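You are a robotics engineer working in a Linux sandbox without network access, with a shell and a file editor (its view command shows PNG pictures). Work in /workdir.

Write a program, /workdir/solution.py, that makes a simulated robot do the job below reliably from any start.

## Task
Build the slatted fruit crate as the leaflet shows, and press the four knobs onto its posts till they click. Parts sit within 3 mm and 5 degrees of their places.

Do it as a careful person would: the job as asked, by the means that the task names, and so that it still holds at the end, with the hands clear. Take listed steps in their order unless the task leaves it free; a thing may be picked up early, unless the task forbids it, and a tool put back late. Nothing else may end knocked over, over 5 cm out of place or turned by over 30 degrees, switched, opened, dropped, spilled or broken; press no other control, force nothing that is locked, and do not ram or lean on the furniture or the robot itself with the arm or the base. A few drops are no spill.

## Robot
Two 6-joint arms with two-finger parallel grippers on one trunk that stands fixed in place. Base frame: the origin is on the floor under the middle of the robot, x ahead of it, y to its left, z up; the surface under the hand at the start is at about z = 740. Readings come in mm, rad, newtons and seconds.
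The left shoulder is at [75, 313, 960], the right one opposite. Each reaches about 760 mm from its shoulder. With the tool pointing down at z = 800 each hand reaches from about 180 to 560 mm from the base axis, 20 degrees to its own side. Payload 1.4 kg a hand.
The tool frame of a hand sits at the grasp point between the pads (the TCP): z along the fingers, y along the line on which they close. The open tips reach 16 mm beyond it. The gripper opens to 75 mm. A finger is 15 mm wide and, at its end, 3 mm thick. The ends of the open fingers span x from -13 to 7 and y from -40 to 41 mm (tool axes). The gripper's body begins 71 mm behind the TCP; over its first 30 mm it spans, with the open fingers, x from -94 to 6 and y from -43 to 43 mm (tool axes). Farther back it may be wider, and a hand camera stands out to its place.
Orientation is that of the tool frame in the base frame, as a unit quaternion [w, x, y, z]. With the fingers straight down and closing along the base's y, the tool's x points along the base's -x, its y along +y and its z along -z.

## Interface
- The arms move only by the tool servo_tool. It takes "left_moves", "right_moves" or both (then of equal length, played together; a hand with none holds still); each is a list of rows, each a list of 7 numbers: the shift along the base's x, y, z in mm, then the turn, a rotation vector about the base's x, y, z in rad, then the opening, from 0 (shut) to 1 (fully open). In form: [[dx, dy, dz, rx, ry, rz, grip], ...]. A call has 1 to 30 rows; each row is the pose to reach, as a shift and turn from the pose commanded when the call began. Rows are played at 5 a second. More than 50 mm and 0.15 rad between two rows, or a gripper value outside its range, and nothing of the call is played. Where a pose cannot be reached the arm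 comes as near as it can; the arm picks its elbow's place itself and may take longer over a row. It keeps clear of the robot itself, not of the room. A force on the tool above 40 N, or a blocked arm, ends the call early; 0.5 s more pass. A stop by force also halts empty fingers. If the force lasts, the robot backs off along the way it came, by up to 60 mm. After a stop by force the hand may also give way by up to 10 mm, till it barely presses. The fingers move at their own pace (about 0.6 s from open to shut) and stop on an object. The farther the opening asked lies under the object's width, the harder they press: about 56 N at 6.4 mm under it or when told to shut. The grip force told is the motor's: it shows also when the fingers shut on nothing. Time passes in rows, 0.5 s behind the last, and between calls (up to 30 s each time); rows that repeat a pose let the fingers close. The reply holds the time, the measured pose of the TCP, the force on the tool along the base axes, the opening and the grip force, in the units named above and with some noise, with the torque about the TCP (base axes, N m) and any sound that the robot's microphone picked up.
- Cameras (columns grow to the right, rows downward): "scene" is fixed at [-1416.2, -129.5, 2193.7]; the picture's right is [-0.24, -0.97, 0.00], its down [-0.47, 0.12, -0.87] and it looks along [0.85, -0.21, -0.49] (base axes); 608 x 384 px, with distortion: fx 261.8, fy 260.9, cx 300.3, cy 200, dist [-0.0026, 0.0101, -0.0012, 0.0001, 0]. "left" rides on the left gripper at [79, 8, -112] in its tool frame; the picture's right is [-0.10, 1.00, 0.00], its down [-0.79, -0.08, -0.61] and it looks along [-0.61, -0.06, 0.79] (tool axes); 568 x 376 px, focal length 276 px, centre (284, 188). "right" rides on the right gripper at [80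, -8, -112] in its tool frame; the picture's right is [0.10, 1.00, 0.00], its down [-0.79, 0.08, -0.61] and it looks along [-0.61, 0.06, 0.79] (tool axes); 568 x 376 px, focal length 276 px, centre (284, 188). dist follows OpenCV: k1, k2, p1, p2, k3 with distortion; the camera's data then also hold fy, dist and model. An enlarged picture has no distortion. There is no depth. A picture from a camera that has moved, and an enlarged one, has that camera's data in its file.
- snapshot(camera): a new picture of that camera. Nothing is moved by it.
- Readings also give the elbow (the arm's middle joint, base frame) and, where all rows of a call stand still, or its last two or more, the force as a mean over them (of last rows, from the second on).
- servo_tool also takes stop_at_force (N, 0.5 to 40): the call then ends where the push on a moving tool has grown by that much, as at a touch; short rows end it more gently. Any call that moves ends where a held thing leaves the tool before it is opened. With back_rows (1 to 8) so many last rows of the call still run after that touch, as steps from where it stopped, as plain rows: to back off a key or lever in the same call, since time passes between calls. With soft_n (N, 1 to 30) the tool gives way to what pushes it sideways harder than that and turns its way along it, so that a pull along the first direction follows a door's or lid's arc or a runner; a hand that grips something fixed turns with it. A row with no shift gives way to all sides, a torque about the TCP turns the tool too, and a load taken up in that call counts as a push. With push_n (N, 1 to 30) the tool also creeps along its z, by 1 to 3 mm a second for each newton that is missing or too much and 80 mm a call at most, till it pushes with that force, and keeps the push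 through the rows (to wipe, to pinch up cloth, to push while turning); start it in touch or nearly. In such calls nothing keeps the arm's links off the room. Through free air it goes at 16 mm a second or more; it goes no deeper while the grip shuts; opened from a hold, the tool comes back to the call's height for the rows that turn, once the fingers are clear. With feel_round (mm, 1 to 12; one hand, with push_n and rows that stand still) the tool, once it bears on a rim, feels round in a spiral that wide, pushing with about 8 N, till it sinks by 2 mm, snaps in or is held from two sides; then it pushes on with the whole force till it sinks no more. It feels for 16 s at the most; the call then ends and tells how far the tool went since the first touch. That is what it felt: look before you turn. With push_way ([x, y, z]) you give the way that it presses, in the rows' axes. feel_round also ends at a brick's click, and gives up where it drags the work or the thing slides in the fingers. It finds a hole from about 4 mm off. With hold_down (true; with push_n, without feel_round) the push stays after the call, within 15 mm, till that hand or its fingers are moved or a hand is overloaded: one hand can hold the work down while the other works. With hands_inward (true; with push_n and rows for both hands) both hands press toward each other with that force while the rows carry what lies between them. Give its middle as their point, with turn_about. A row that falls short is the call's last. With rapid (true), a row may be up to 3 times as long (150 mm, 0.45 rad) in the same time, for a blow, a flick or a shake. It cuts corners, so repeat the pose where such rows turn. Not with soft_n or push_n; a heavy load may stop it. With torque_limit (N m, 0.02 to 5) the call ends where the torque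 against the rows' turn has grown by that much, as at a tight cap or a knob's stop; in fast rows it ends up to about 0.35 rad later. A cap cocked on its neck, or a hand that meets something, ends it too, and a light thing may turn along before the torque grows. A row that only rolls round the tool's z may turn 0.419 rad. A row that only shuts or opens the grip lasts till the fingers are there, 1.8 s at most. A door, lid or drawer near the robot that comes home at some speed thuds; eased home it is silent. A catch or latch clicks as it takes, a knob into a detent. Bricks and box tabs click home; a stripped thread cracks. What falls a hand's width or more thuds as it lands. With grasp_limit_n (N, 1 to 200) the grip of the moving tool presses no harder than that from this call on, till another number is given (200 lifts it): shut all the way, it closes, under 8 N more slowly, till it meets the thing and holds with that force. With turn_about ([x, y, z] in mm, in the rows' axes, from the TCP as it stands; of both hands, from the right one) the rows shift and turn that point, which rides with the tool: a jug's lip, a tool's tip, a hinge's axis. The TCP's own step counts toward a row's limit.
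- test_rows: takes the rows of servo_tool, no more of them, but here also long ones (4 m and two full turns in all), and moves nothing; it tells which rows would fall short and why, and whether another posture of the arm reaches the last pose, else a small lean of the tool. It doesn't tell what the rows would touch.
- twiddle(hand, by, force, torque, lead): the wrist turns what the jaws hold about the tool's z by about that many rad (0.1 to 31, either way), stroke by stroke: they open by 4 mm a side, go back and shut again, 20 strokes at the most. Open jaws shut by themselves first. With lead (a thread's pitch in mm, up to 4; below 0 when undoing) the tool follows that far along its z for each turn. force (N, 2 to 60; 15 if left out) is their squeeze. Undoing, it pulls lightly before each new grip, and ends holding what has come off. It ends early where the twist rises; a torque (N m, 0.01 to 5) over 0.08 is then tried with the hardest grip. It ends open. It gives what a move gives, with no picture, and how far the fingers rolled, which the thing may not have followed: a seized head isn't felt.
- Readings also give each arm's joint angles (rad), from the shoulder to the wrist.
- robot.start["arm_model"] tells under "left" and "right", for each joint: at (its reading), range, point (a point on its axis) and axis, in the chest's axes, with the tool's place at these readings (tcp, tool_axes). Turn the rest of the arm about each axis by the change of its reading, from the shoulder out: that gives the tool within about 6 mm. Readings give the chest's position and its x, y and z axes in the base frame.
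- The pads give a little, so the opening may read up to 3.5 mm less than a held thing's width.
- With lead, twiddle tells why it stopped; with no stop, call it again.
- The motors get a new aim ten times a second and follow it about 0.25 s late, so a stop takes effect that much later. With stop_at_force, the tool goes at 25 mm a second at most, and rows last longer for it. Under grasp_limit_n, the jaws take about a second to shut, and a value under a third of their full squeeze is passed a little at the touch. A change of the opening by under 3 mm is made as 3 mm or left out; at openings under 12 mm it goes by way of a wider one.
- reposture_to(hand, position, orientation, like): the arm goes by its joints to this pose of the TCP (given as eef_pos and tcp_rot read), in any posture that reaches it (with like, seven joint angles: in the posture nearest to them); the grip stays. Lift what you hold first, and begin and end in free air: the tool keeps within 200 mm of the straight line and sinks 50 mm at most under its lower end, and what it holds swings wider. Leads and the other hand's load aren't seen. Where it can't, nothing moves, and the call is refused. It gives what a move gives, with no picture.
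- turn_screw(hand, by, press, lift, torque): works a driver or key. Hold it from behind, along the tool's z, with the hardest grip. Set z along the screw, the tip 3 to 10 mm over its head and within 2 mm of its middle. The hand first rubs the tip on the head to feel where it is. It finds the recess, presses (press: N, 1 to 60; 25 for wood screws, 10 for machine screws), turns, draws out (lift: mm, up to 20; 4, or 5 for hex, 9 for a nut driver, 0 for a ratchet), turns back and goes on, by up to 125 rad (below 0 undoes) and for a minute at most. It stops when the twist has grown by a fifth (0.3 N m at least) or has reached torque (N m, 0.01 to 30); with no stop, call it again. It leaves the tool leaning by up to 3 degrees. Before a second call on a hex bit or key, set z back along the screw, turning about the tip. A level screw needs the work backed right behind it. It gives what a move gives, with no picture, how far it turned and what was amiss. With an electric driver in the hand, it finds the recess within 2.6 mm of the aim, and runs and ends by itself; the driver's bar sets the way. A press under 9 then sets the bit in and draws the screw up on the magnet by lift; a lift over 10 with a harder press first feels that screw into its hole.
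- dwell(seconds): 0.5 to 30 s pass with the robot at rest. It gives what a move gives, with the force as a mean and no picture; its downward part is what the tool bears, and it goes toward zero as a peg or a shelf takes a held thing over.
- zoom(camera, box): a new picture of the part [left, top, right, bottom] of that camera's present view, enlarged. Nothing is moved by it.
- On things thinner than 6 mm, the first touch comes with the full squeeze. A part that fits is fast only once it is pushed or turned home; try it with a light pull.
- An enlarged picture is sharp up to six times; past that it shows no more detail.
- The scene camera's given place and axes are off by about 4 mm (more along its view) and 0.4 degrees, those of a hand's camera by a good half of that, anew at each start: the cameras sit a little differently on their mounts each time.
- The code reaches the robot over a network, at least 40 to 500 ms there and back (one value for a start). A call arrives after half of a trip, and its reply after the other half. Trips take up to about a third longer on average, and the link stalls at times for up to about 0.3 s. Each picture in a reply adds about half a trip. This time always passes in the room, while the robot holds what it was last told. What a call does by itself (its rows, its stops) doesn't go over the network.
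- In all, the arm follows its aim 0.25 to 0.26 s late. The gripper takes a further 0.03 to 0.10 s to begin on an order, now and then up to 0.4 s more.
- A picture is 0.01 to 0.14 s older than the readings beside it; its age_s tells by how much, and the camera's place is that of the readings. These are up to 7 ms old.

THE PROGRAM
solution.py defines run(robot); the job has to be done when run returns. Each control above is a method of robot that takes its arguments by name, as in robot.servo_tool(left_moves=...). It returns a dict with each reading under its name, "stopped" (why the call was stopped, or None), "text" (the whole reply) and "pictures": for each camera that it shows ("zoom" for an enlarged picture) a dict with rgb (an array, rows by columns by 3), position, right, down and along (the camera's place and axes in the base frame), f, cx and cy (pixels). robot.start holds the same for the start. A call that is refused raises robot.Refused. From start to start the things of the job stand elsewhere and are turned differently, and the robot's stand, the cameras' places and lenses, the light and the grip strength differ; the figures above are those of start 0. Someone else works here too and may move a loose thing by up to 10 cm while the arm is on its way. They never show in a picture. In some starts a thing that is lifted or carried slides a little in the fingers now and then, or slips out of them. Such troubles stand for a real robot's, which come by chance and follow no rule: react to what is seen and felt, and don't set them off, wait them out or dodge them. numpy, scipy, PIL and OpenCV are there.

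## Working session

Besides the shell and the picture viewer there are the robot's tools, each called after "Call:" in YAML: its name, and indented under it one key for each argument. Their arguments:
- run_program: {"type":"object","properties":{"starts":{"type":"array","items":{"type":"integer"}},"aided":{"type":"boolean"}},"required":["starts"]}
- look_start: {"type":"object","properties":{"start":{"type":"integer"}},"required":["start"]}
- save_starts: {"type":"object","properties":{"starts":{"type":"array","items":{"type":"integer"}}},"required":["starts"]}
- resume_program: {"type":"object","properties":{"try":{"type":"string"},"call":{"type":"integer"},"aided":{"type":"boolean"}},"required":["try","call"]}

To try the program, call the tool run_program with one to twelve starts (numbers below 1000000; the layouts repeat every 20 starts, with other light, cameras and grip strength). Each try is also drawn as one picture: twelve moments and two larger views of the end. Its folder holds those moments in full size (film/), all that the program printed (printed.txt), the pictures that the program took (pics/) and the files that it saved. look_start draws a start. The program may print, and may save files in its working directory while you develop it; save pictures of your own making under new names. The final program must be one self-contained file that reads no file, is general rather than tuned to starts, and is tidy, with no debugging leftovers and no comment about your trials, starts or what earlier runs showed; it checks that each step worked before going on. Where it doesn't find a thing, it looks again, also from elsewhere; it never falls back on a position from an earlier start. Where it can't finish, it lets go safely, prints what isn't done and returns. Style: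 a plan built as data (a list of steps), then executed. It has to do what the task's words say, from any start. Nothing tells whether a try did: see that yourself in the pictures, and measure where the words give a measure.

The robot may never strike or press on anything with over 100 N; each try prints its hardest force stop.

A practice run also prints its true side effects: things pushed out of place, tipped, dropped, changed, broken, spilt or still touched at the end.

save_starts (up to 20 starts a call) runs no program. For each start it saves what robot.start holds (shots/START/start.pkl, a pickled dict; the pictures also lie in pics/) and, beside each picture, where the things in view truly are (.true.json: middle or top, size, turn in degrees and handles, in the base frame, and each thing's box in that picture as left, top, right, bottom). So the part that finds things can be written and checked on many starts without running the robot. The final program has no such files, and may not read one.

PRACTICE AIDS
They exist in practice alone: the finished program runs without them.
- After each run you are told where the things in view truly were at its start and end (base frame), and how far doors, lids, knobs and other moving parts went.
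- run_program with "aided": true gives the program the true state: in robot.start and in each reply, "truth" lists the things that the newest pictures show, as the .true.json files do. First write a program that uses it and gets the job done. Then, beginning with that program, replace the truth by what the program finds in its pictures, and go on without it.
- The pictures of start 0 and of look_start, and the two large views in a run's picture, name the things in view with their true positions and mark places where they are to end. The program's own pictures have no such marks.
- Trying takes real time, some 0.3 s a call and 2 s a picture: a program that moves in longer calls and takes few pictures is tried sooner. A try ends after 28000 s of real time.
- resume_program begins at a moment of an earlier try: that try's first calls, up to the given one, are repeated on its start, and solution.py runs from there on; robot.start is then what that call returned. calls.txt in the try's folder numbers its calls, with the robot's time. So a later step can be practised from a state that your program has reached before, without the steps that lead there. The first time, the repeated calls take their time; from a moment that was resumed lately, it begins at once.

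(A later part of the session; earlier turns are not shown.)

```bash
cd /workdir && cat src/e_search.py src/f_rig.py
```

```text
# ---------------------------------------------------------------- finding parts and the table

ON_SIDE = frame(rotation=rot((np.pi / 2, 0, 0)))
Probes = namedtuple("Probes", "weight inside outside")


def upright_pairs(places, low, high):
    return np.array([[(x, y, low), (x, y, high)] for x, y, *_ in places]).reshape(-1, 2, 3)


def slat_probes(length, width, height):
    """Groups of point pairs on a level slat: both of an inside pair show it, and one of an outside pair does not."""
    half, sides, low, high = length / 2, np.array([-1, 1]), -height / 2, height / 2
    groups = [Probes(2, upright_pairs(grid(np.linspace(12 - half, half - 12, 12), sides * (width / 2 - 3.5)),
                                      low + 3, high),
                     upright_pairs(grid(np.linspace(12 - half, half - 12, 8), sides * (width / 2 + 4.5)), low, high))]
    return groups + [Probes(0.7, upright_pairs(grid([end * (half - 4)], sides * 5), low + 3, high),
                            upright_pairs(grid([end * (half + 5)], sides * 5), low, high)) for end in sides]


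def knob_probes():
    half = KNOB_HEIGHT / 2
    return [Probes(1, upright_pairs(circle(0, 0, 0, KNOB_RADIUS - 4, 8), 3 - half, half - 2),
                   upright_pairs(circle(0, 0, 0, KNOB_RADIUS + 4.5, 12), -half, half))]


def crate_probes(stack_top):
    floor = np.vstack([grid([-75, -25, 25, 75], np.linspace(-85, 85, 5)), grid([-124, 124], [-POST_Y, POST_Y])])
    around = np.vstack([grid(np.linspace(-120, 120, 7), [-99, 99]), grid([-137, 137], np.linspace(-80, 80, 5))])
    notches = grid([-104, 104], [-45, 0, 45]) if stack_top <= RUNNER_HEIGHT + 6 else []
    posts = np.vstack([upright_pairs(POSTS, z, z + 10) for z in (45, 70, 95, 120)])
    return [Probes(2, upright_pairs(floor, 15, 20), upright_pairs(around, 0, stack_top)),
            Probes(1, posts, upright_pairs(notches, 0, 21))]


class Finder:
    """Looks for parts in those areas of a picture that the model does not explain."""

    def __init__(self, world, arm, picture):
        self.world, self.picture, self.camera = world, picture, arm.camera()
        self.known, self.open = world.explained(self.camera, picture), ~world.blind(arm, picture)[0]
        self.open[[0, -1]] = self.open[:, [0, -1]] = False
        self.free = np.where(self.known, 0.75, (1 - picture.maps.max(0)) * (picture.shades[..., 2] < 0.45))
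        self.random = np.random.default_rng(0)

    def sample(self, image, poses, points):
        pixels = self.picture.project(apply(inv(self.camera) @ poses, points.reshape(-1, 3)))
        pixels = np.clip(pixels, 0, self.picture.size - 1).astype(int)
        return image[pixels[..., 1], pixels[..., 0]].reshape(len(poses), *points.shape[:-1])

    def rate(self, poses, groups, inside, outside):
        """Per pose and group of probes: how well those in view agree, and which share of them is in view."""
        agreement, in_view = [], []
        for group in groups:
            for values in (self.sample(inside, poses, group.inside).min(2),
                           self.sample(outside, poses, group.outside).max(2)):
                seen = np.isfinite(values)
                agreement.append(np.where(seen, values, 0).sum(1) / np.maximum(seen.sum(1), 1))
                in_view.append(seen.sum(1) / max(seen.shape[1], 1))
        return np.array(agreement).T, np.array(in_view).T

    def holes_show(self, part, poses):
        """How clearly a slat's upper face shows its holes (0 to 1); nan where they are out of view."""
        light = np.where(self.open & ~self.known, self.picture.shades[..., 2], np.nan)
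        holes = part.holes + (0, 0, SLAT_HEIGHT / 2)
        beside = holes - np.sign(part.holes) * 16
        return np.clip((self.sample(light, poses, beside) - self.sample(light, poses, holes)) / 0.3, 0, 1)

    def find(self, part, on_side=False):
        """Poses on the table at which the picture shows such a part, the best first."""
        size = part.size[[0, 2, 1]] if on_side else part.size
        colour, height = self.picture.maps[part.colour], size[2] / 2
        if part.kind == "crate":
            tops = [p.pose[2, 3] + p.size[2] / 2 for p in self.world.stock if p.parent is part and p.kind != "knob"]
            groups, colour, height = crate_probes(max(tops + [RUNNER_HEIGHT + 6])), self.picture.maps.max(0), 0
        else:
            groups = knob_probes() if part.kind == "knob" else slat_probes(*size)
        inside = np.where(self.open & ~self.known, colour, np.nan)
        outside = np.where(self.open, self.free, np.nan)
        weights = np.repeat([group.weight for group in groups], 2)

        def score(places):
            poses = flat(*places[:, :2].T, TABLE_Z + height, places[:, 2])
            agreement, in_view = self.rate(poses, groups, inside, outside)
            total = ((agreement - 0.5) * in_view) @ weights
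            if part.kind in SLAT_LENGTH and not on_side:
                total += 0.4 * np.nansum(self.holes_show(part, poses) - 0.5, axis=1)
            return total

        rays = self.picture.rays(np.argwhere(inside > 0.6)[:, ::-1] + 0.5) @ self.camera[:3, :3].T
        rays = rays[rays[:, 2] < -0.3]
        seeds = (self.camera[:3, 3] + rays * (TABLE_Z + 12 - self.camera[2, 3]) / rays[:, 2:])[:, :2]
        seeds = seeds[(seeds[:, 0] < 820) & (np.abs(seeds[:, 1]) < 850)]
        if len(seeds) < 25:
            return []
        seeds = np.unique(seeds // 3, axis=0) * 3 + 1.5
        count = min(6000, 10 * len(seeds))
        places = np.c_[seeds[self.random.integers(len(seeds), size=count)], self.random.uniform(0, np.pi, count)]
        places = self.jittered(places, (0.22 * size[0], 0.15 * size[1], 0))
        places = places[np.argsort(-score(places))[:150]]
        for scale in np.geomspace(1, 0.12, 12):
            trials = self.jittered(np.repeat(places, 8, axis=0), scale * np.array([size[0] / 9, 7, 0.12]))
            trials[::8] = places
            places = trials[8 * np.arange(len(places)) + score(trials).reshape(-1, 8).argmax(1)]
        places = places[np.argsort(-score(places))]
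        if part.last_pose is not None:
            places[:, 2] = yaw_of(part.last_pose) + wrap(places[:, 2] - yaw_of(part.last_pose), np.pi)

        poses = flat(*places[:, :2].T, TABLE_Z + height, places[:, 2])
        agreement, in_view = self.rate(poses, groups, inside, outside)
        good = ((agreement > 0.7) | (in_view < 0.3)).all(1) & (agreement[:, 0] > 0.8)
        good &= in_view[:, :2].min(1) > (0.8 if part.kind == "knob" else 0.5)
        if part.kind in SLAT_LENGTH:
            ends = (in_view[:, 2:].reshape(-1, 2, 2) > 0.3).all(2).sum(1)
            holes = self.holes_show(part, poses)
            good &= (ends >= (2 if part.colour == WOOD else 1)) & np.isfinite(holes).any(1)
            good &= ~(holes > 0.5).any(1) if on_side else ~(holes < 0.5).any(1)
        found = []
        for pose in poses[good]:
            if all((np.abs(apply(inv(other), pose[:3, 3])) > size * (0.8, 0.8, -1)).sum() > 1 for other in found):
                found.append(pose)
        return [pose @ ON_SIDE if on_side else pose for pose in found]

    def jittered(self, places, spread):
        """Places (x, y, yaw) moved at random along, across and about themselves."""
        along, across, turn = (self.random.normal(size=places.shape) * spread).T
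        cos, sin = np.cos(places[:, 2]), np.sin(places[:, 2])
        return places + np.c_[along * cos - across * sin, along * sin + across * cos, turn]


def outline(part, pose, margin=0.0):
    x, y = part.size[:2] / 2 + margin
    return apply(flat(*pose[:3, 3], yaw_of(pose)), rectangle(-x, x, -y, y, 0))


class Table:
    """A map of the table top, made from pictures with their cameras' poses and blind areas."""

    CELL, CORNER, SHAPE = 4.0, np.array([80.0, -900.0]), (200, 450)

    def __init__(self, world, views):
        places = (grid(*map(np.arange, self.SHAPE)) + 0.5) * self.CELL + self.CORNER
        points = np.c_[places, np.full(len(places), TABLE_Z)]
        votes = np.zeros(len(points))
        for picture, camera, blind in views:
            at = apply(inv(camera), points)
            pixels = picture.project(at)
            index = tuple(np.clip(pixels, 0, picture.size - 1).astype(int).T[::-1])
            shown = picture.contains(pixels) & (at[:, 2] > 50) & ~(blind | world.explained(camera, picture))[index]
            shade = cv2.blur(picture.shades, (3, 3))[index]
            grey = (norm(shade[:, :2]) < 0.13) & (shade[:, 2] > -0.85) & (shade[:, 2] < 0.4)
            votes += shown * (2 * grey - 1) / norm(at) ** 4
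        top = (votes > 0).reshape(self.SHAPE).astype(np.uint8)
        self.paint(top, [outline(part, world.pose(part), 8) for part in world.on(None)], 1)
        top = cv2.morphologyEx(top, cv2.MORPH_CLOSE, np.ones((7, 7)))
        rows, columns = self.cells(np.array([world.pose(part)[:3, 3] for part in world.parts]))
        along = self.extent(top[:, columns.min():columns.max() + 1].mean(1), rows)
        across = self.extent(top[along.start:rows.max() + 1].mean(0), columns)
        self.top = np.zeros_like(top)
        self.top[along, across] = cv2.morphologyEx(top, cv2.MORPH_OPEN, np.ones((7, 7)))[along, across]

    @staticmethod
    def extent(profile, inside):
        """The stretch around the given cells over which most of the ground is table."""
        edges = np.r_[-1, np.flatnonzero(profile < 0.45), len(profile)]
        return slice(edges[edges < inside.min()].max() + 1, edges[edges > inside.max()].min())

    def cells(self, points):
        index = np.clip((points[..., :2] - self.CORNER) / self.CELL, 0, np.array(self.SHAPE) - 1).astype(int)
        return index[..., 0], index[..., 1]

    def paint(self, image, outlines, value):
        for corners in outlines:
            cells = ((corners[:, :2] - self.CORNER) / self.CELL - 0.5)[:, ::-1]
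            cv2.fillConvexPoly(image, (cells * 16).astype(np.int32), value, shift=4)

    def room(self, points, taken=()):
        """The points' distances from the table's edge and from the outlines that are taken."""
        free = self.top.copy()
        self.paint(free, taken, 0)
        free[[0, -1]] = free[:, [0, -1]] = 0
        return (cv2.distanceTransform(free, cv2.DIST_L2, 5) * self.CELL - self.CELL / 2)[self.cells(points)]


# ---------------------------------------------------------------- moving and looking

FULL_OPENING = 75.0


class Failure(Exception):
    """A step did not work."""


class Rig:
    """The robot and its model of the table. All poses are true ones, not readings."""

    def __init__(self, robot, stock):
        self.robot = robot
        self.arms = [Arm(hand, robot.start) for hand in HANDS]
        self.world = World(self.arms, stock)
        self.out = set(self.arms)

    def servo(self, arm, steps):
        """Plays rows of shifts and turns, takes in the readings and notices a load that has left the fingers."""
        rows = [[*map(float, step), arm.grip] for step in steps]
        try:
            reply = self.robot.servo_tool(**{arm.hand + "_moves": rows})
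        except self.robot.Refused as refusal:
            raise Failure(f"a move was refused ({refusal})") from refusal
        before = arm.angles
        for each in self.arms:
            each.read(reply)
        self.world.arm_moved(arm, arm.angles - before)
        if reply["stopped"] or "heard" in reply["text"]: note("stopped:", reply["stopped"], [l for l in reply["text"].splitlines() if "heard" in l])  # DEV
        for each in self.arms:
            if each.load and each.opening < 12:
                part, each.load = each.load, None
                self.world.forget(part)
                note("lost at", part.last_pose[:3, 3].round(0), level=0)  # DEV
                raise Failure(f"the {part} slipped out of the fingers")
        return reply

    def follow(self, arm, poses):
        """Takes the tool through poses, one row each."""
        readings = [arm.read_pose] + [arm.as_read(pose) for pose in poses]
        for first in range(0, len(poses), 24):
            steps = [difference(pose, readings[first]) for pose in readings[first + 1:first + 25]]
            reply = self.servo(arm, steps)
            if reply["stopped"]:
                break
        return reply

    def straight(self, arm, goal, step):
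        return self.follow(arm, line(arm.tool(), goal, step))

    def set_opening(self, arm, opening):
        arm.grip = opening / FULL_OPENING
        return self.servo(arm, np.zeros((3, 6)))

    @staticmethod
    def swing(arm, start, goal):
        """Poses from start to goal along which the joints turn evenly."""
        first, last = arm.solve(start)[0], arm.solve(goal)[0]
        for count in itertools.count(1):
            poses = [start] + [arm.chain(first + (last - first) * k / count)[0] for k in range(1, count)] + [goal]
            steps = np.array([difference(b, a) for a, b in zip(poses, poses[1:])])
            if norm(steps[:, :3]).max() < 35 and norm(steps[:, 3:]).max() < 0.12:
                return poses[1:]

    @staticmethod
    def drawn_in(arm, pose, height, radius):
        """A reachable pose like this one, at least so high and at most so far from the shoulder."""
        outward = (pose[:3, 3] - arm.shoulder) * (1, 1, 0)
        least = max(0, norm(outward) - radius)
        backs = np.r_[np.arange(least, least + 250, 10), np.arange(least, least - 150, -10)]
        poses = flat(*(-backs[:, None] * unit(outward)).T[:2], max(0, height - pose[2, 3]), 0) @ pose
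        return poses[np.minimum(arm.solve(poses)[1], REACH_MARGIN).argmax()]

    def travel(self, arm, goal):
        """Goes to goal by the lowest way that keeps clear of everything, with the other arm parked."""
        for other in self.out - {arm}:
            self.park(other)
        self.out.add(arm)
        self.route(arm, goal)

    def park(self, arm):
        self.route(arm, frame((230, arm.side * 400, 980), tool_down(arm.side * 0.6, 0.1)))
        self.out.discard(arm)

    @staticmethod
    def upward(arm, pose, height):
        """Poses straight up from pose, as near to that height as the arm reaches."""
        way = line(pose, raised(pose, max(0, height - pose[2, 3])), 14)
        return way[:1] + list(itertools.takewhile(lambda step: arm.solve(step)[1] > 0.03, way[1:]))

    def routes(self, arm, start, goal):
        """Ways from start to goal, each a list of legs, the quickest first."""
        if norm((goal - start)[:3, 3]) < 150 or not arm.load:
            yield [self.swing(arm, start, goal)]
        for steep, height, radius in itertools.product((False, True), (820, 870, 935, 970), (420, 330, 520)):
            out, back = (self.upward(arm, pose, height) if steep else [] for pose in (start, goal))
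            up, over = (self.drawn_in(arm, pose, height, radius) for pose in (start, goal))
            yield [out + line([start, *out][-1], up, 25), self.swing(arm, up, over),
                   line(over, [goal, *back][-1], 25) + [goal, *back][-2::-1]]

    def route(self, arm, goal):
        start, load = arm.tool(), arm.load and (arm.load, arm.load.pose)
        opening = max(arm.opening, round(arm.grip * FULL_OPENING))
        needed = min(20.0, self.world.clearances([start, goal], opening, load).min()) - 1.5
        best = -np.inf, None
        for legs in self.routes(arm, start, goal):
            poses = [start] + sum(legs, [])
            dense = [p for a, b in zip(poses, poses[1:]) for p in line(a, b, 14, 0.07)]
            best = max(best, (self.world.clearances(dense, opening, load).min(), legs), key=lambda pair: pair[0])
            if best[0] >= needed:
                break
        if best[0] < min(needed, 5.0):
            note("route", start[:3, 3], goal[:3, 3], self.world.clearances([start, goal], opening, load), best[0], level=0)  # DEV
            raise Failure("there is no free way for the arm")
        for leg in best[1]:
            if len(leg) > 1 or leg is best[1][-1] or norm(difference(leg[0], arm.tool())[:3]) > 5:
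                if self.follow(arm, leg)["stopped"]:
                    raise Failure("the arm was stopped on its way")

    def snapshot(self, arm):
        picture = Picture(self.robot.snapshot(camera=arm.hand)["pictures"][arm.hand])
        arm.read_pose = picture.read_pose @ inv(arm.mount)
        return picture

    def look(self, arm):
        """Brings the model up to date with a new picture: parts that are gone are forgotten, missing ones sought."""
        world, picture = self.world, self.snapshot(arm)
        if arm.load:
            world.loosen(arm.load, in_hand(1.0, 0.015))
        before = world.save()
        camera = arm.camera()  # DEV
        support = world.fit(arm, picture)
        if self.amiss(support):
            note("amiss", {p: np.round(support[p], 2) for p in self.amiss(support)})  # DEV
            world.restore(before)
            world.arm_moved(arm, np.ones(6))
            for part in self.amiss(support):
                world.loosen(part, {None: resting(6.0, 0.04), arm: in_hand(12.0, 0.2)}.get(part.parent, perched(part)))
            support = self.fit_or_forget(arm, picture)
        support.update(self.seek(arm, picture))
        self.support = support
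        note("look", arm.hand[0], difference(arm.camera(), camera)[:3].round(1), " ".join("%s%.0f" % (p.kind[0], 100 * s.share) for p, s in support.items() if s.length > 60), level=2)  # DEV
        return picture

    @staticmethod
    def amiss(support):
        """The loose parts that the picture does not show where they should be; the crate counts with all it holds."""
        result = []
        for part in (p for p in support if p.seat is None):
            whole = [support[p] for p in support if p is part or (p.parent is part and p.seat)]
            length = sum(s.length for s in whole)
            if length > min(1.5 * part.size[0], 250) and sum(s.length * s.share for s in whole) < 0.5 * length:
                result.append(part)
        return result

    def fit_or_forget(self, arm, picture, new=()):
        before = self.world.save()
        support = self.world.fit(arm, picture)
        gone = [p for p in self.amiss(support) if p.parent not in self.arms]
        gone += [p for p in new if p not in gone and support.get(p, UNSEEN).share < (0.75 if p.kind == "knob" else 0.6)]
        if gone:
            note("gone", {p: np.round(support.get(p, 0), 2) for p in gone})  # DEV
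            self.world.restore(before)
            for part in gone:
                self.world.forget(part)
            support = self.world.fit(arm, picture)
        return support

    def seek(self, arm, picture):
        """Adds the missing parts that the picture shows."""
        world, support = self.world, {}
        for _, alike in itertools.groupby(world.stock, key=repr):
            missing = [part for part in alike if part.pose is None]
            if not missing:
                continue
            finder = Finder(world, arm, picture)
            poses = finder.find(missing[0])
            if not poses and missing[0].kind in SLAT_LENGTH and any(p.last_pose is not None for p in missing):
                poses = finder.find(missing[0], on_side=True)
            for part, pose in zip(missing, poses):
                world.put_as_seen(part, pose, arm, resting(4.0, 1e-3 if part.kind == "knob" else 0.04))
                note("found", part, pose[:3, 3].round(0), np.degrees(yaw_of(pose)).round(0), "on side" * int(pose[2, 2] < 0.5), level=2)  # DEV
            if poses:
                support = self.fit_or_forget(arm, picture, missing[:len(poses)])
        return support
```

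```bash
cd /workdir && cat src/g_planner.py
```

```text
# ---------------------------------------------------------------- choosing grasps and places

WORK_OPENING = 38
PLAN_MARGIN = REACH_MARGIN + 0.04
Seat = namedtuple("Seat", "name kind colour pose")
Hold = namedtuple("Hold", "cost pose taking")
Grasp = namedtuple("Grasp", "arm part pose hold")


def hold_at(along, underside, tilt, lean=0.0, cost=0.0):
    """The tool's pose on a part, with the pads about `along` from its middle and the tips just above its underside.

    To reach farther the tool may lean sideways while taking the part, which then rolls into line with the pads.
    """
    pose = frame((along, 0, underside + 3.5 + 16 * np.cos(tilt) + 7 * np.sin(tilt)), tool_down(0, tilt))
    taking = frame(rotation=rot((lean, 0, 0))) @ pose
    if lean:
        lowest = min(apply(taking, solid.corners)[:, 2].min() for solid in gripper_solids(WORK_OPENING))
        taking = raised(taking, underside + 1 - lowest)
    return Hold(cost + 0.8 * tilt ** 2 + 4 * abs(lean), pose, taking)


def slat_holds(kind, choices):
    near_hole = HOLE_INSET - SLAT_LENGTH[kind] / 2
    return [hold_at(near_hole + gap, -SLAT_HEIGHT / 2, *angles, cost=abs(gap - 45) / 400) for gap, *angles in choices]


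def round_holds(underside, tilts=(0, 0.15, 0.3, 0.45, 0.6)):
    return [hold_at(np.cos(tilt) - 7 * np.sin(tilt), underside, tilt) for tilt in tilts]


# Holds that keep the near hole in view and let the gripper pass between the posts, and holds for mere carrying.
FITTING_HOLDS = {kind: slat_holds(kind, [(42, 0), (45, 0.15), (50, 0.3), (60, 0.45), (30, 0.1), (56, 0.15), (68, 0.6)])
                 for kind in SLAT_LENGTH}
FITTING_HOLDS["knob"] = round_holds(-KNOB_HEIGHT / 2)
CARRYING_HOLDS = {kind: slat_holds(kind, grid(np.arange(0, length - 60, 15), np.arange(-0.2, 0.9, 0.2),
                                              [0, -0.18, 0.18, -0.36, 0.36]))
                  for kind, length in SLAT_LENGTH.items()}
CARRYING_HOLDS["knob"] = round_holds(-KNOB_HEIGHT / 2, np.arange(-0.15, 0.95, 0.15))


def alike_poses(arm, kind, poses, count=9):
    """The same placings turned so that they look no different: end for end, or, for a knob, toward the arm."""
    if kind != "knob":
        return np.array([poses, poses @ flat(0, 0, 0, np.pi)])
    x, y, _ = np.moveaxis(poses[..., :3, 3] - arm.shoulder, -1, 0)
    turns = 0.4 * np.array([0, 1, -1, 2, -2, 3, -3, 4, -4])[:count]
    return np.array([poses @ flat(0, 0, 0, np.arctan2(y, x) - yaw_of(poses) + turn) for turn in turns])


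def margin_over(arm, tools, heights):
    return np.min([arm.solve(raised(tools, height))[1] for height in heights], axis=0)


def entry_height(seat):
    """How far above its seat a part's underside is level with the posts' tips."""
    return POST_TOP - seat.pose[2, 3] + (KNOB_HEIGHT if seat.kind == "knob" else SLAT_HEIGHT) / 2


def fits(part, seat):
    return (part.kind, part.colour) == (seat.kind, seat.colour)


def spine(part):
    return grid(np.linspace(-1, 1, 9) * (part.size[0] - part.size[1]) / 2, [0], [0])


def elbow_room(part):
    """How far from the crate a part's middle line must lie for the gripper to pass the walls built by its turn."""
    return 34 if part.colour == WOOD else 52


class Planner:
    """Decides which arm takes which part and how, and where parts and crate are to go."""

    def __init__(self, world, table):
        self.world, self.table, self.arms = world, table, world.arms
        self.crate = world.stock[0]
        self.failed = []  # arms and tool poses at which a grasp has not worked

    def loose(self, seat=None):
        """The parts on the table, or those of them that fit a seat."""
        return [p for p in self.world.on(None) if p is not self.crate and (seat is None or fits(p, seat))]

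    def has_failed(self, arm, tool):
        misses = [difference(tool, pose) for other, pose in self.failed if other is arm]
        return any(norm(miss[:3]) < 20 and norm(miss[3:]) < 0.2 for miss in misses)

    def is_clear(self, tool, ignore=(), planned=()):
        """Whether the open gripper can come straight down to this pose."""
        stages = [[raised(tool, height) for height in heights] for heights in ((0,), (10, 20, 35, 55, 80, 105, 130))]
        return all(self.world.clearances(way, WORK_OPENING, None, ignore, planned).min() > 2.5 for way in stages)

    @staticmethod
    def reachable_grasps(part, pose, arm, holds):
        poses = alike_poses(arm, part.kind, pose)
        margins = margin_over(arm, poses[:, None] @ np.array([hold.taking for hold in holds]), (0, 35))
        costs = 0.01 * np.arange(len(poses))[:, None] + [hold.cost for hold in holds] + np.maximum(0, 0.2 - margins)
        return [(costs[i, k], Grasp(arm, part, poses[i], holds[k])) for i, k in np.argwhere(margins > REACH_MARGIN)]

    def clear_grasps(self, options, ignore=(), planned=()):
        for _, grasp in sorted(options, key=lambda option: option[0]):
            tool = grasp.pose @ grasp.hold.taking
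            if not self.has_failed(grasp.arm, tool) and self.is_clear(tool, ignore, planned):
                yield grasp

    def carrying_options(self, part):
        pose, holds = self.world.pose(part), CARRYING_HOLDS[part.kind]
        options = [option for arm in self.arms for option in self.reachable_grasps(part, pose, arm, holds)]
        return sorted(options, key=lambda option: option[0])

    def can_take(self, arm, part):
        return bool(self.reachable_grasps(part, part.pose, arm, FITTING_HOLDS[part.kind]))

    def way_in(self, arm, seat, hold_pose, crate_pose=None, margin=REACH_MARGIN):
        """The seat, turned so that the arm can bring a part down onto it with this hold, or None."""
        crate_pose = self.crate.pose if crate_pose is None else crate_pose
        poses = alike_poses(arm, seat.kind, crate_pose @ seat.pose)
        margins = margin_over(arm, poses @ hold_pose, (0, entry_height(seat) + 12))
        best = np.argmax(np.minimum(margins, 0.2) - 0.001 * np.arange(len(poses)))
        return inv(crate_pose) @ poses[best] if margins[best] > margin else None

    def all_uses(self, thing):
        return list(itertools.product(self.arms, FITTING_HOLDS[thing.kind]))

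    def uses(self, seat, crate_pose=None):
        """The arms and holds that can fill a seat."""
        return [(arm, hold) for arm, hold in self.all_uses(seat) if self.way_in(arm, seat, hold.pose, crate_pose) is not None]

    def fitting_grasp(self, seat):
        """The best grasp that takes a loose part straight to its seat, or None. Parts near the crate go first."""
        options, uses = [], self.uses(seat)
        for part in self.loose(seat):
            if part.pose[2, 2] > 0.9:
                extra = norm(part.pose[:3, 3] - self.crate.pose[:3, 3]) / 1000
                extra += 0.3 * all(self.can_take(arm, part) for arm in self.arms) * (len({a for a, _ in uses}) > 1)
                options += [(cost + extra, grasp) for arm, hold in uses
                            for cost, grasp in self.reachable_grasps(part, part.pose, arm, [hold])]
        return next(self.clear_grasps(options), None)

    def spots(self, part, uses, zone=()):
        """Free poses on the table for a part, and how hard it is to take it from each for one of the uses."""
        turns = [0] if part.kind == "knob" else np.arange(12) * np.pi / 12
        x, y, yaw = grid(np.arange(200, 680, 10), np.arange(-760, 760, 10), turns).T
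        poses = flat(x, y, TABLE_Z + part.size[2] / 2, yaw)
        taken = [outline(p, p.pose, 19) for p in self.loose() if p is not part] + list(zone)
        crate_pose = self.crate.last_pose if self.crate.pose is None else self.crate.pose
        taken.append(outline(self.crate, crate_pose, 12 if len(zone) else elbow_room(part) - 8))
        room = self.table.room(apply(poses, spine(part)), taken).min(1)
        poses, room = poses[room > 14], room[room > 14]
        effort = np.full(len(poses), np.inf)
        for arm, hold in uses:
            margins = margin_over(arm, alike_poses(arm, part.kind, poses, 1) @ hold.pose, (0, 35)).max(0)
            effort = np.minimum(effort, np.where(margins > PLAN_MARGIN, hold.cost, np.inf))
        return poses, effort + np.maximum(0, 30 - room) / 60

    def free_spot(self, arm, part, hold_pose, start, poses, costs, uses, planned=()):
        """The cheapest of the poses where the arm can set the part down and one of the uses can take it, or None."""
        turned = alike_poses(arm, part.kind, poses, 3)
        costs = costs + norm(turned[..., :3, 3] - start[:3, 3]) / 600 + np.abs(wrap(yaw_of(turned) - yaw_of(start))) / 6
        costs[margin_over(arm, turned @ hold_pose, (0, 35)) < PLAN_MARGIN] = np.inf
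        order, tried = np.argsort(costs, axis=None)[:np.isfinite(costs).sum()], []
        for spot in turned.reshape(-1, 4, 4)[order[:3000]]:
            if len(tried) < 40 and all(np.abs(spot - other)[:2] @ (60, 0, 0, 1) @ (1, 1) > 25 for other in tried):
                tried.append(spot)
                options = [o for user, hold in uses for o in self.reachable_grasps(part, spot, user, [hold])]
                if self.is_clear(raised(spot @ hold_pose, 2), [part]) and any(self.clear_grasps(options, [part], planned)):
                    return spot
        return None

    def shift(self, part, uses, zone=(), planned=()):
        """A grasp and a spot outside the zone that bring a part to hand for one of the uses, or None."""
        grasps = list(itertools.islice(self.clear_grasps(self.carrying_options(part)), 8))
        for wanted in [uses] + [self.all_uses(part)] * bool(len(zone)):
            poses, effort = self.spots(part, wanted, zone)
            for grasp in grasps:
                spot = self.free_spot(grasp.arm, part, grasp.hold.pose, grasp.pose, poses, effort, wanted, planned)
                if spot is not None:
                    return grasp, spot
        return None

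    # -- the crate's working place

    def building_effort(self, poses, seats, margins):
        """For each pose of the crate, how awkward it is to fill the seats there (inf if some are out of reach)."""
        total, efforts = np.zeros(len(poses)), {}
        for seat in seats:
            if (*seat.pose[:2, 3],) not in efforts:
                entry = poses @ raised(seat.pose, entry_height(seat) + 12)
                efforts[(*seat.pose[:2, 3],)] = np.array([np.min([
                    np.where(arm.solve(alike_poses(arm, seat.kind, entry, 1) @ hold.pose)[1].max(0) > margins,
                             hold.cost, np.inf) for hold in FITTING_HOLDS[seat.kind][:5]], axis=0) for arm in self.arms])
        for _, alike in itertools.groupby(sorted(seats, key=lambda s: s[1:3]), key=lambda s: s[1:3]):
            alike = list(alike)
            effort = np.array([efforts[(*seat.pose[:2, 3],)] for seat in alike])
            total += effort.min(1).sum(0)
            for index, arm in enumerate(self.arms):
                out_of_reach = sum(not self.can_take(arm, part) for part in self.loose(alike[0]))
                total += 3 * np.maximum(0, np.isinf(effort[:, 1 - index]).sum(0) - len(alike) + out_of_reach)
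        return total

    def crate_place(self, seats):
        """Where the crate is to stand, the zone it needs, and the first move that clears its way (or None)."""
        now = np.array([*self.crate.pose[:2, 3], yaw_of(self.crate.pose)])
        places = grid(np.arange(280, 660, 12), np.arange(-320, 321, 20), now[2] + np.radians(np.arange(-90, 91, 10)))
        feet = apply(flat(*places[:, :2].T, TABLE_Z, places[:, 2]), [(x, y, 0) for x, y in POSTS])
        places = np.vstack([now, places[self.table.room(feet).min(1) > 18]])
        moves = np.arange(len(places)) > 0
        costs = self.building_effort(flat(*places[:, :2].T, TABLE_Z, places[:, 2]), seats,
                                     np.where(moves, PLAN_MARGIN, REACH_MARGIN + 0.01))
        costs += 1.2 * moves + norm((places - now) * (1, 1, 120)) / 500
        places, moves, costs = (values[np.isfinite(costs)] for values in (places, moves, costs))
        ways = now + np.linspace(0, 1, 13)[:, None, None] * (places - now)
        ways = flat(ways[..., 0], ways[..., 1], TABLE_Z, ways[..., 2])
        parts, into = self.loose(), np.linalg.inv(ways)
        in_way = np.zeros((len(parts), len(places)), bool)
        for row, part in zip(in_way, parts):
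            local = apply(into, apply(part.pose, spine(part)))[..., :2]
            gaps = norm(np.maximum(np.abs(local) - self.crate.size[:2] / 2, 0)).min(2)
            row[:] = (gaps[-1] < elbow_room(part) - 6 * ~moves) | (moves & (gaps[1:].min(0) < 21))
        for index in np.argsort(costs + in_way.sum(0))[:240:4]:
            way = ways[:, index]
            blockers = [p for p, near in zip(parts, in_way[:, index]) if near or self.screened(p, way[-1], seats)]
            shifts = self.clearing(way, blockers, seats)
            if shifts is not None and (not moves[index] or self.drag(way[-1])):
                note("crate place", places[index].round(2), "cost %.2f" % costs[index], blockers)  # DEV
                return way[-1] if moves[index] else None, shifts
        raise Failure("there is no room to work on the crate")

    def walls(self, part, crate_pose, seats):
        """The crate's parts as they will stand when the part's last seat is due, set back a little to be safe."""
        built = [p.seat for p in self.world.stock if p.seat] + seats[:max(i for i, s in enumerate(seats) if fits(part, s))]
        pose = frame((25, 0, 0)) @ crate_pose
        return [(self.crate, pose)] + [(next(p for p in self.world.stock if fits(p, s)), pose @ s.pose) for s in built]

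    def screened(self, part, crate_pose, seats):
        """Whether the crate, standing there, will keep the hands from a part that lies beyond its middle."""
        x, y = part.pose[:2, 3] - crate_pose[:2, 3]
        if x < 0 or abs(y) > 300:
            return False
        easy = self.carrying_options(part)[:12]
        return not any(self.clear_grasps(easy, self.world.stock, self.walls(part, crate_pose, seats)))

    def clearing(self, way, blockers, seats):
        """The grasps and spots that take the blockers out of the crate's way, or None if there is no room."""
        saved, shifts = self.world.save(), []
        for part in sorted(blockers, key=lambda p: -p.size[0]):
            zone = [outline(self.crate, pose, 16) for pose in way]
            zone.append(outline(self.crate, way[-1], elbow_room(part) - 6))
            seat = next(s for s in seats if fits(part, s))
            shifts.append(self.shift(part, self.uses(seat, way[-1]), zone, self.walls(part, way[-1], seats)))
            if shifts[-1] is None:
                break
            part.pose = shifts[-1][1]
        self.world.restore(saved)
        return None if None in shifts else shifts

    def drag(self, goal):
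        """The arm, its hold on a post and the crate's poses for the longest pull toward goal, or None."""
        way = np.array([self.crate.pose] + line(self.crate.pose, goal, 7, 0.04))
        tops = [p.pose[2, 3] + SLAT_HEIGHT / 2 for p in self.world.on(self.crate) if p.kind != "knob"]
        bare = [post for post in POSTS if not any(
            p.kind == "knob" and norm(p.pose[:2, 3] - post) < 20 for p in self.world.on(self.crate))]
        options = []
        for arm, post, hold in itertools.product(self.arms, bare, round_holds(max(tops + [90]))):
            holds = flat(*post, 0, np.arange(24) * np.pi / 12) @ hold.pose
            margins = margin_over(arm, way[:, None] @ holds, (0, 60))
            counts = np.cumprod(margins > REACH_MARGIN, axis=0).sum(0)
            options += [(-count + hold.cost - min(0.3, margins[:count, k].min()), arm, holds[k], way[:count])
                        for k, count in enumerate(counts) if count > min(4, len(way) - 1)]
        return next((option[1:] for option in sorted(options, key=lambda option: option[0])
                     if not self.has_failed(option[1], way[0] @ option[2]) and self.is_clear(way[0] @ option[2])), None)
```

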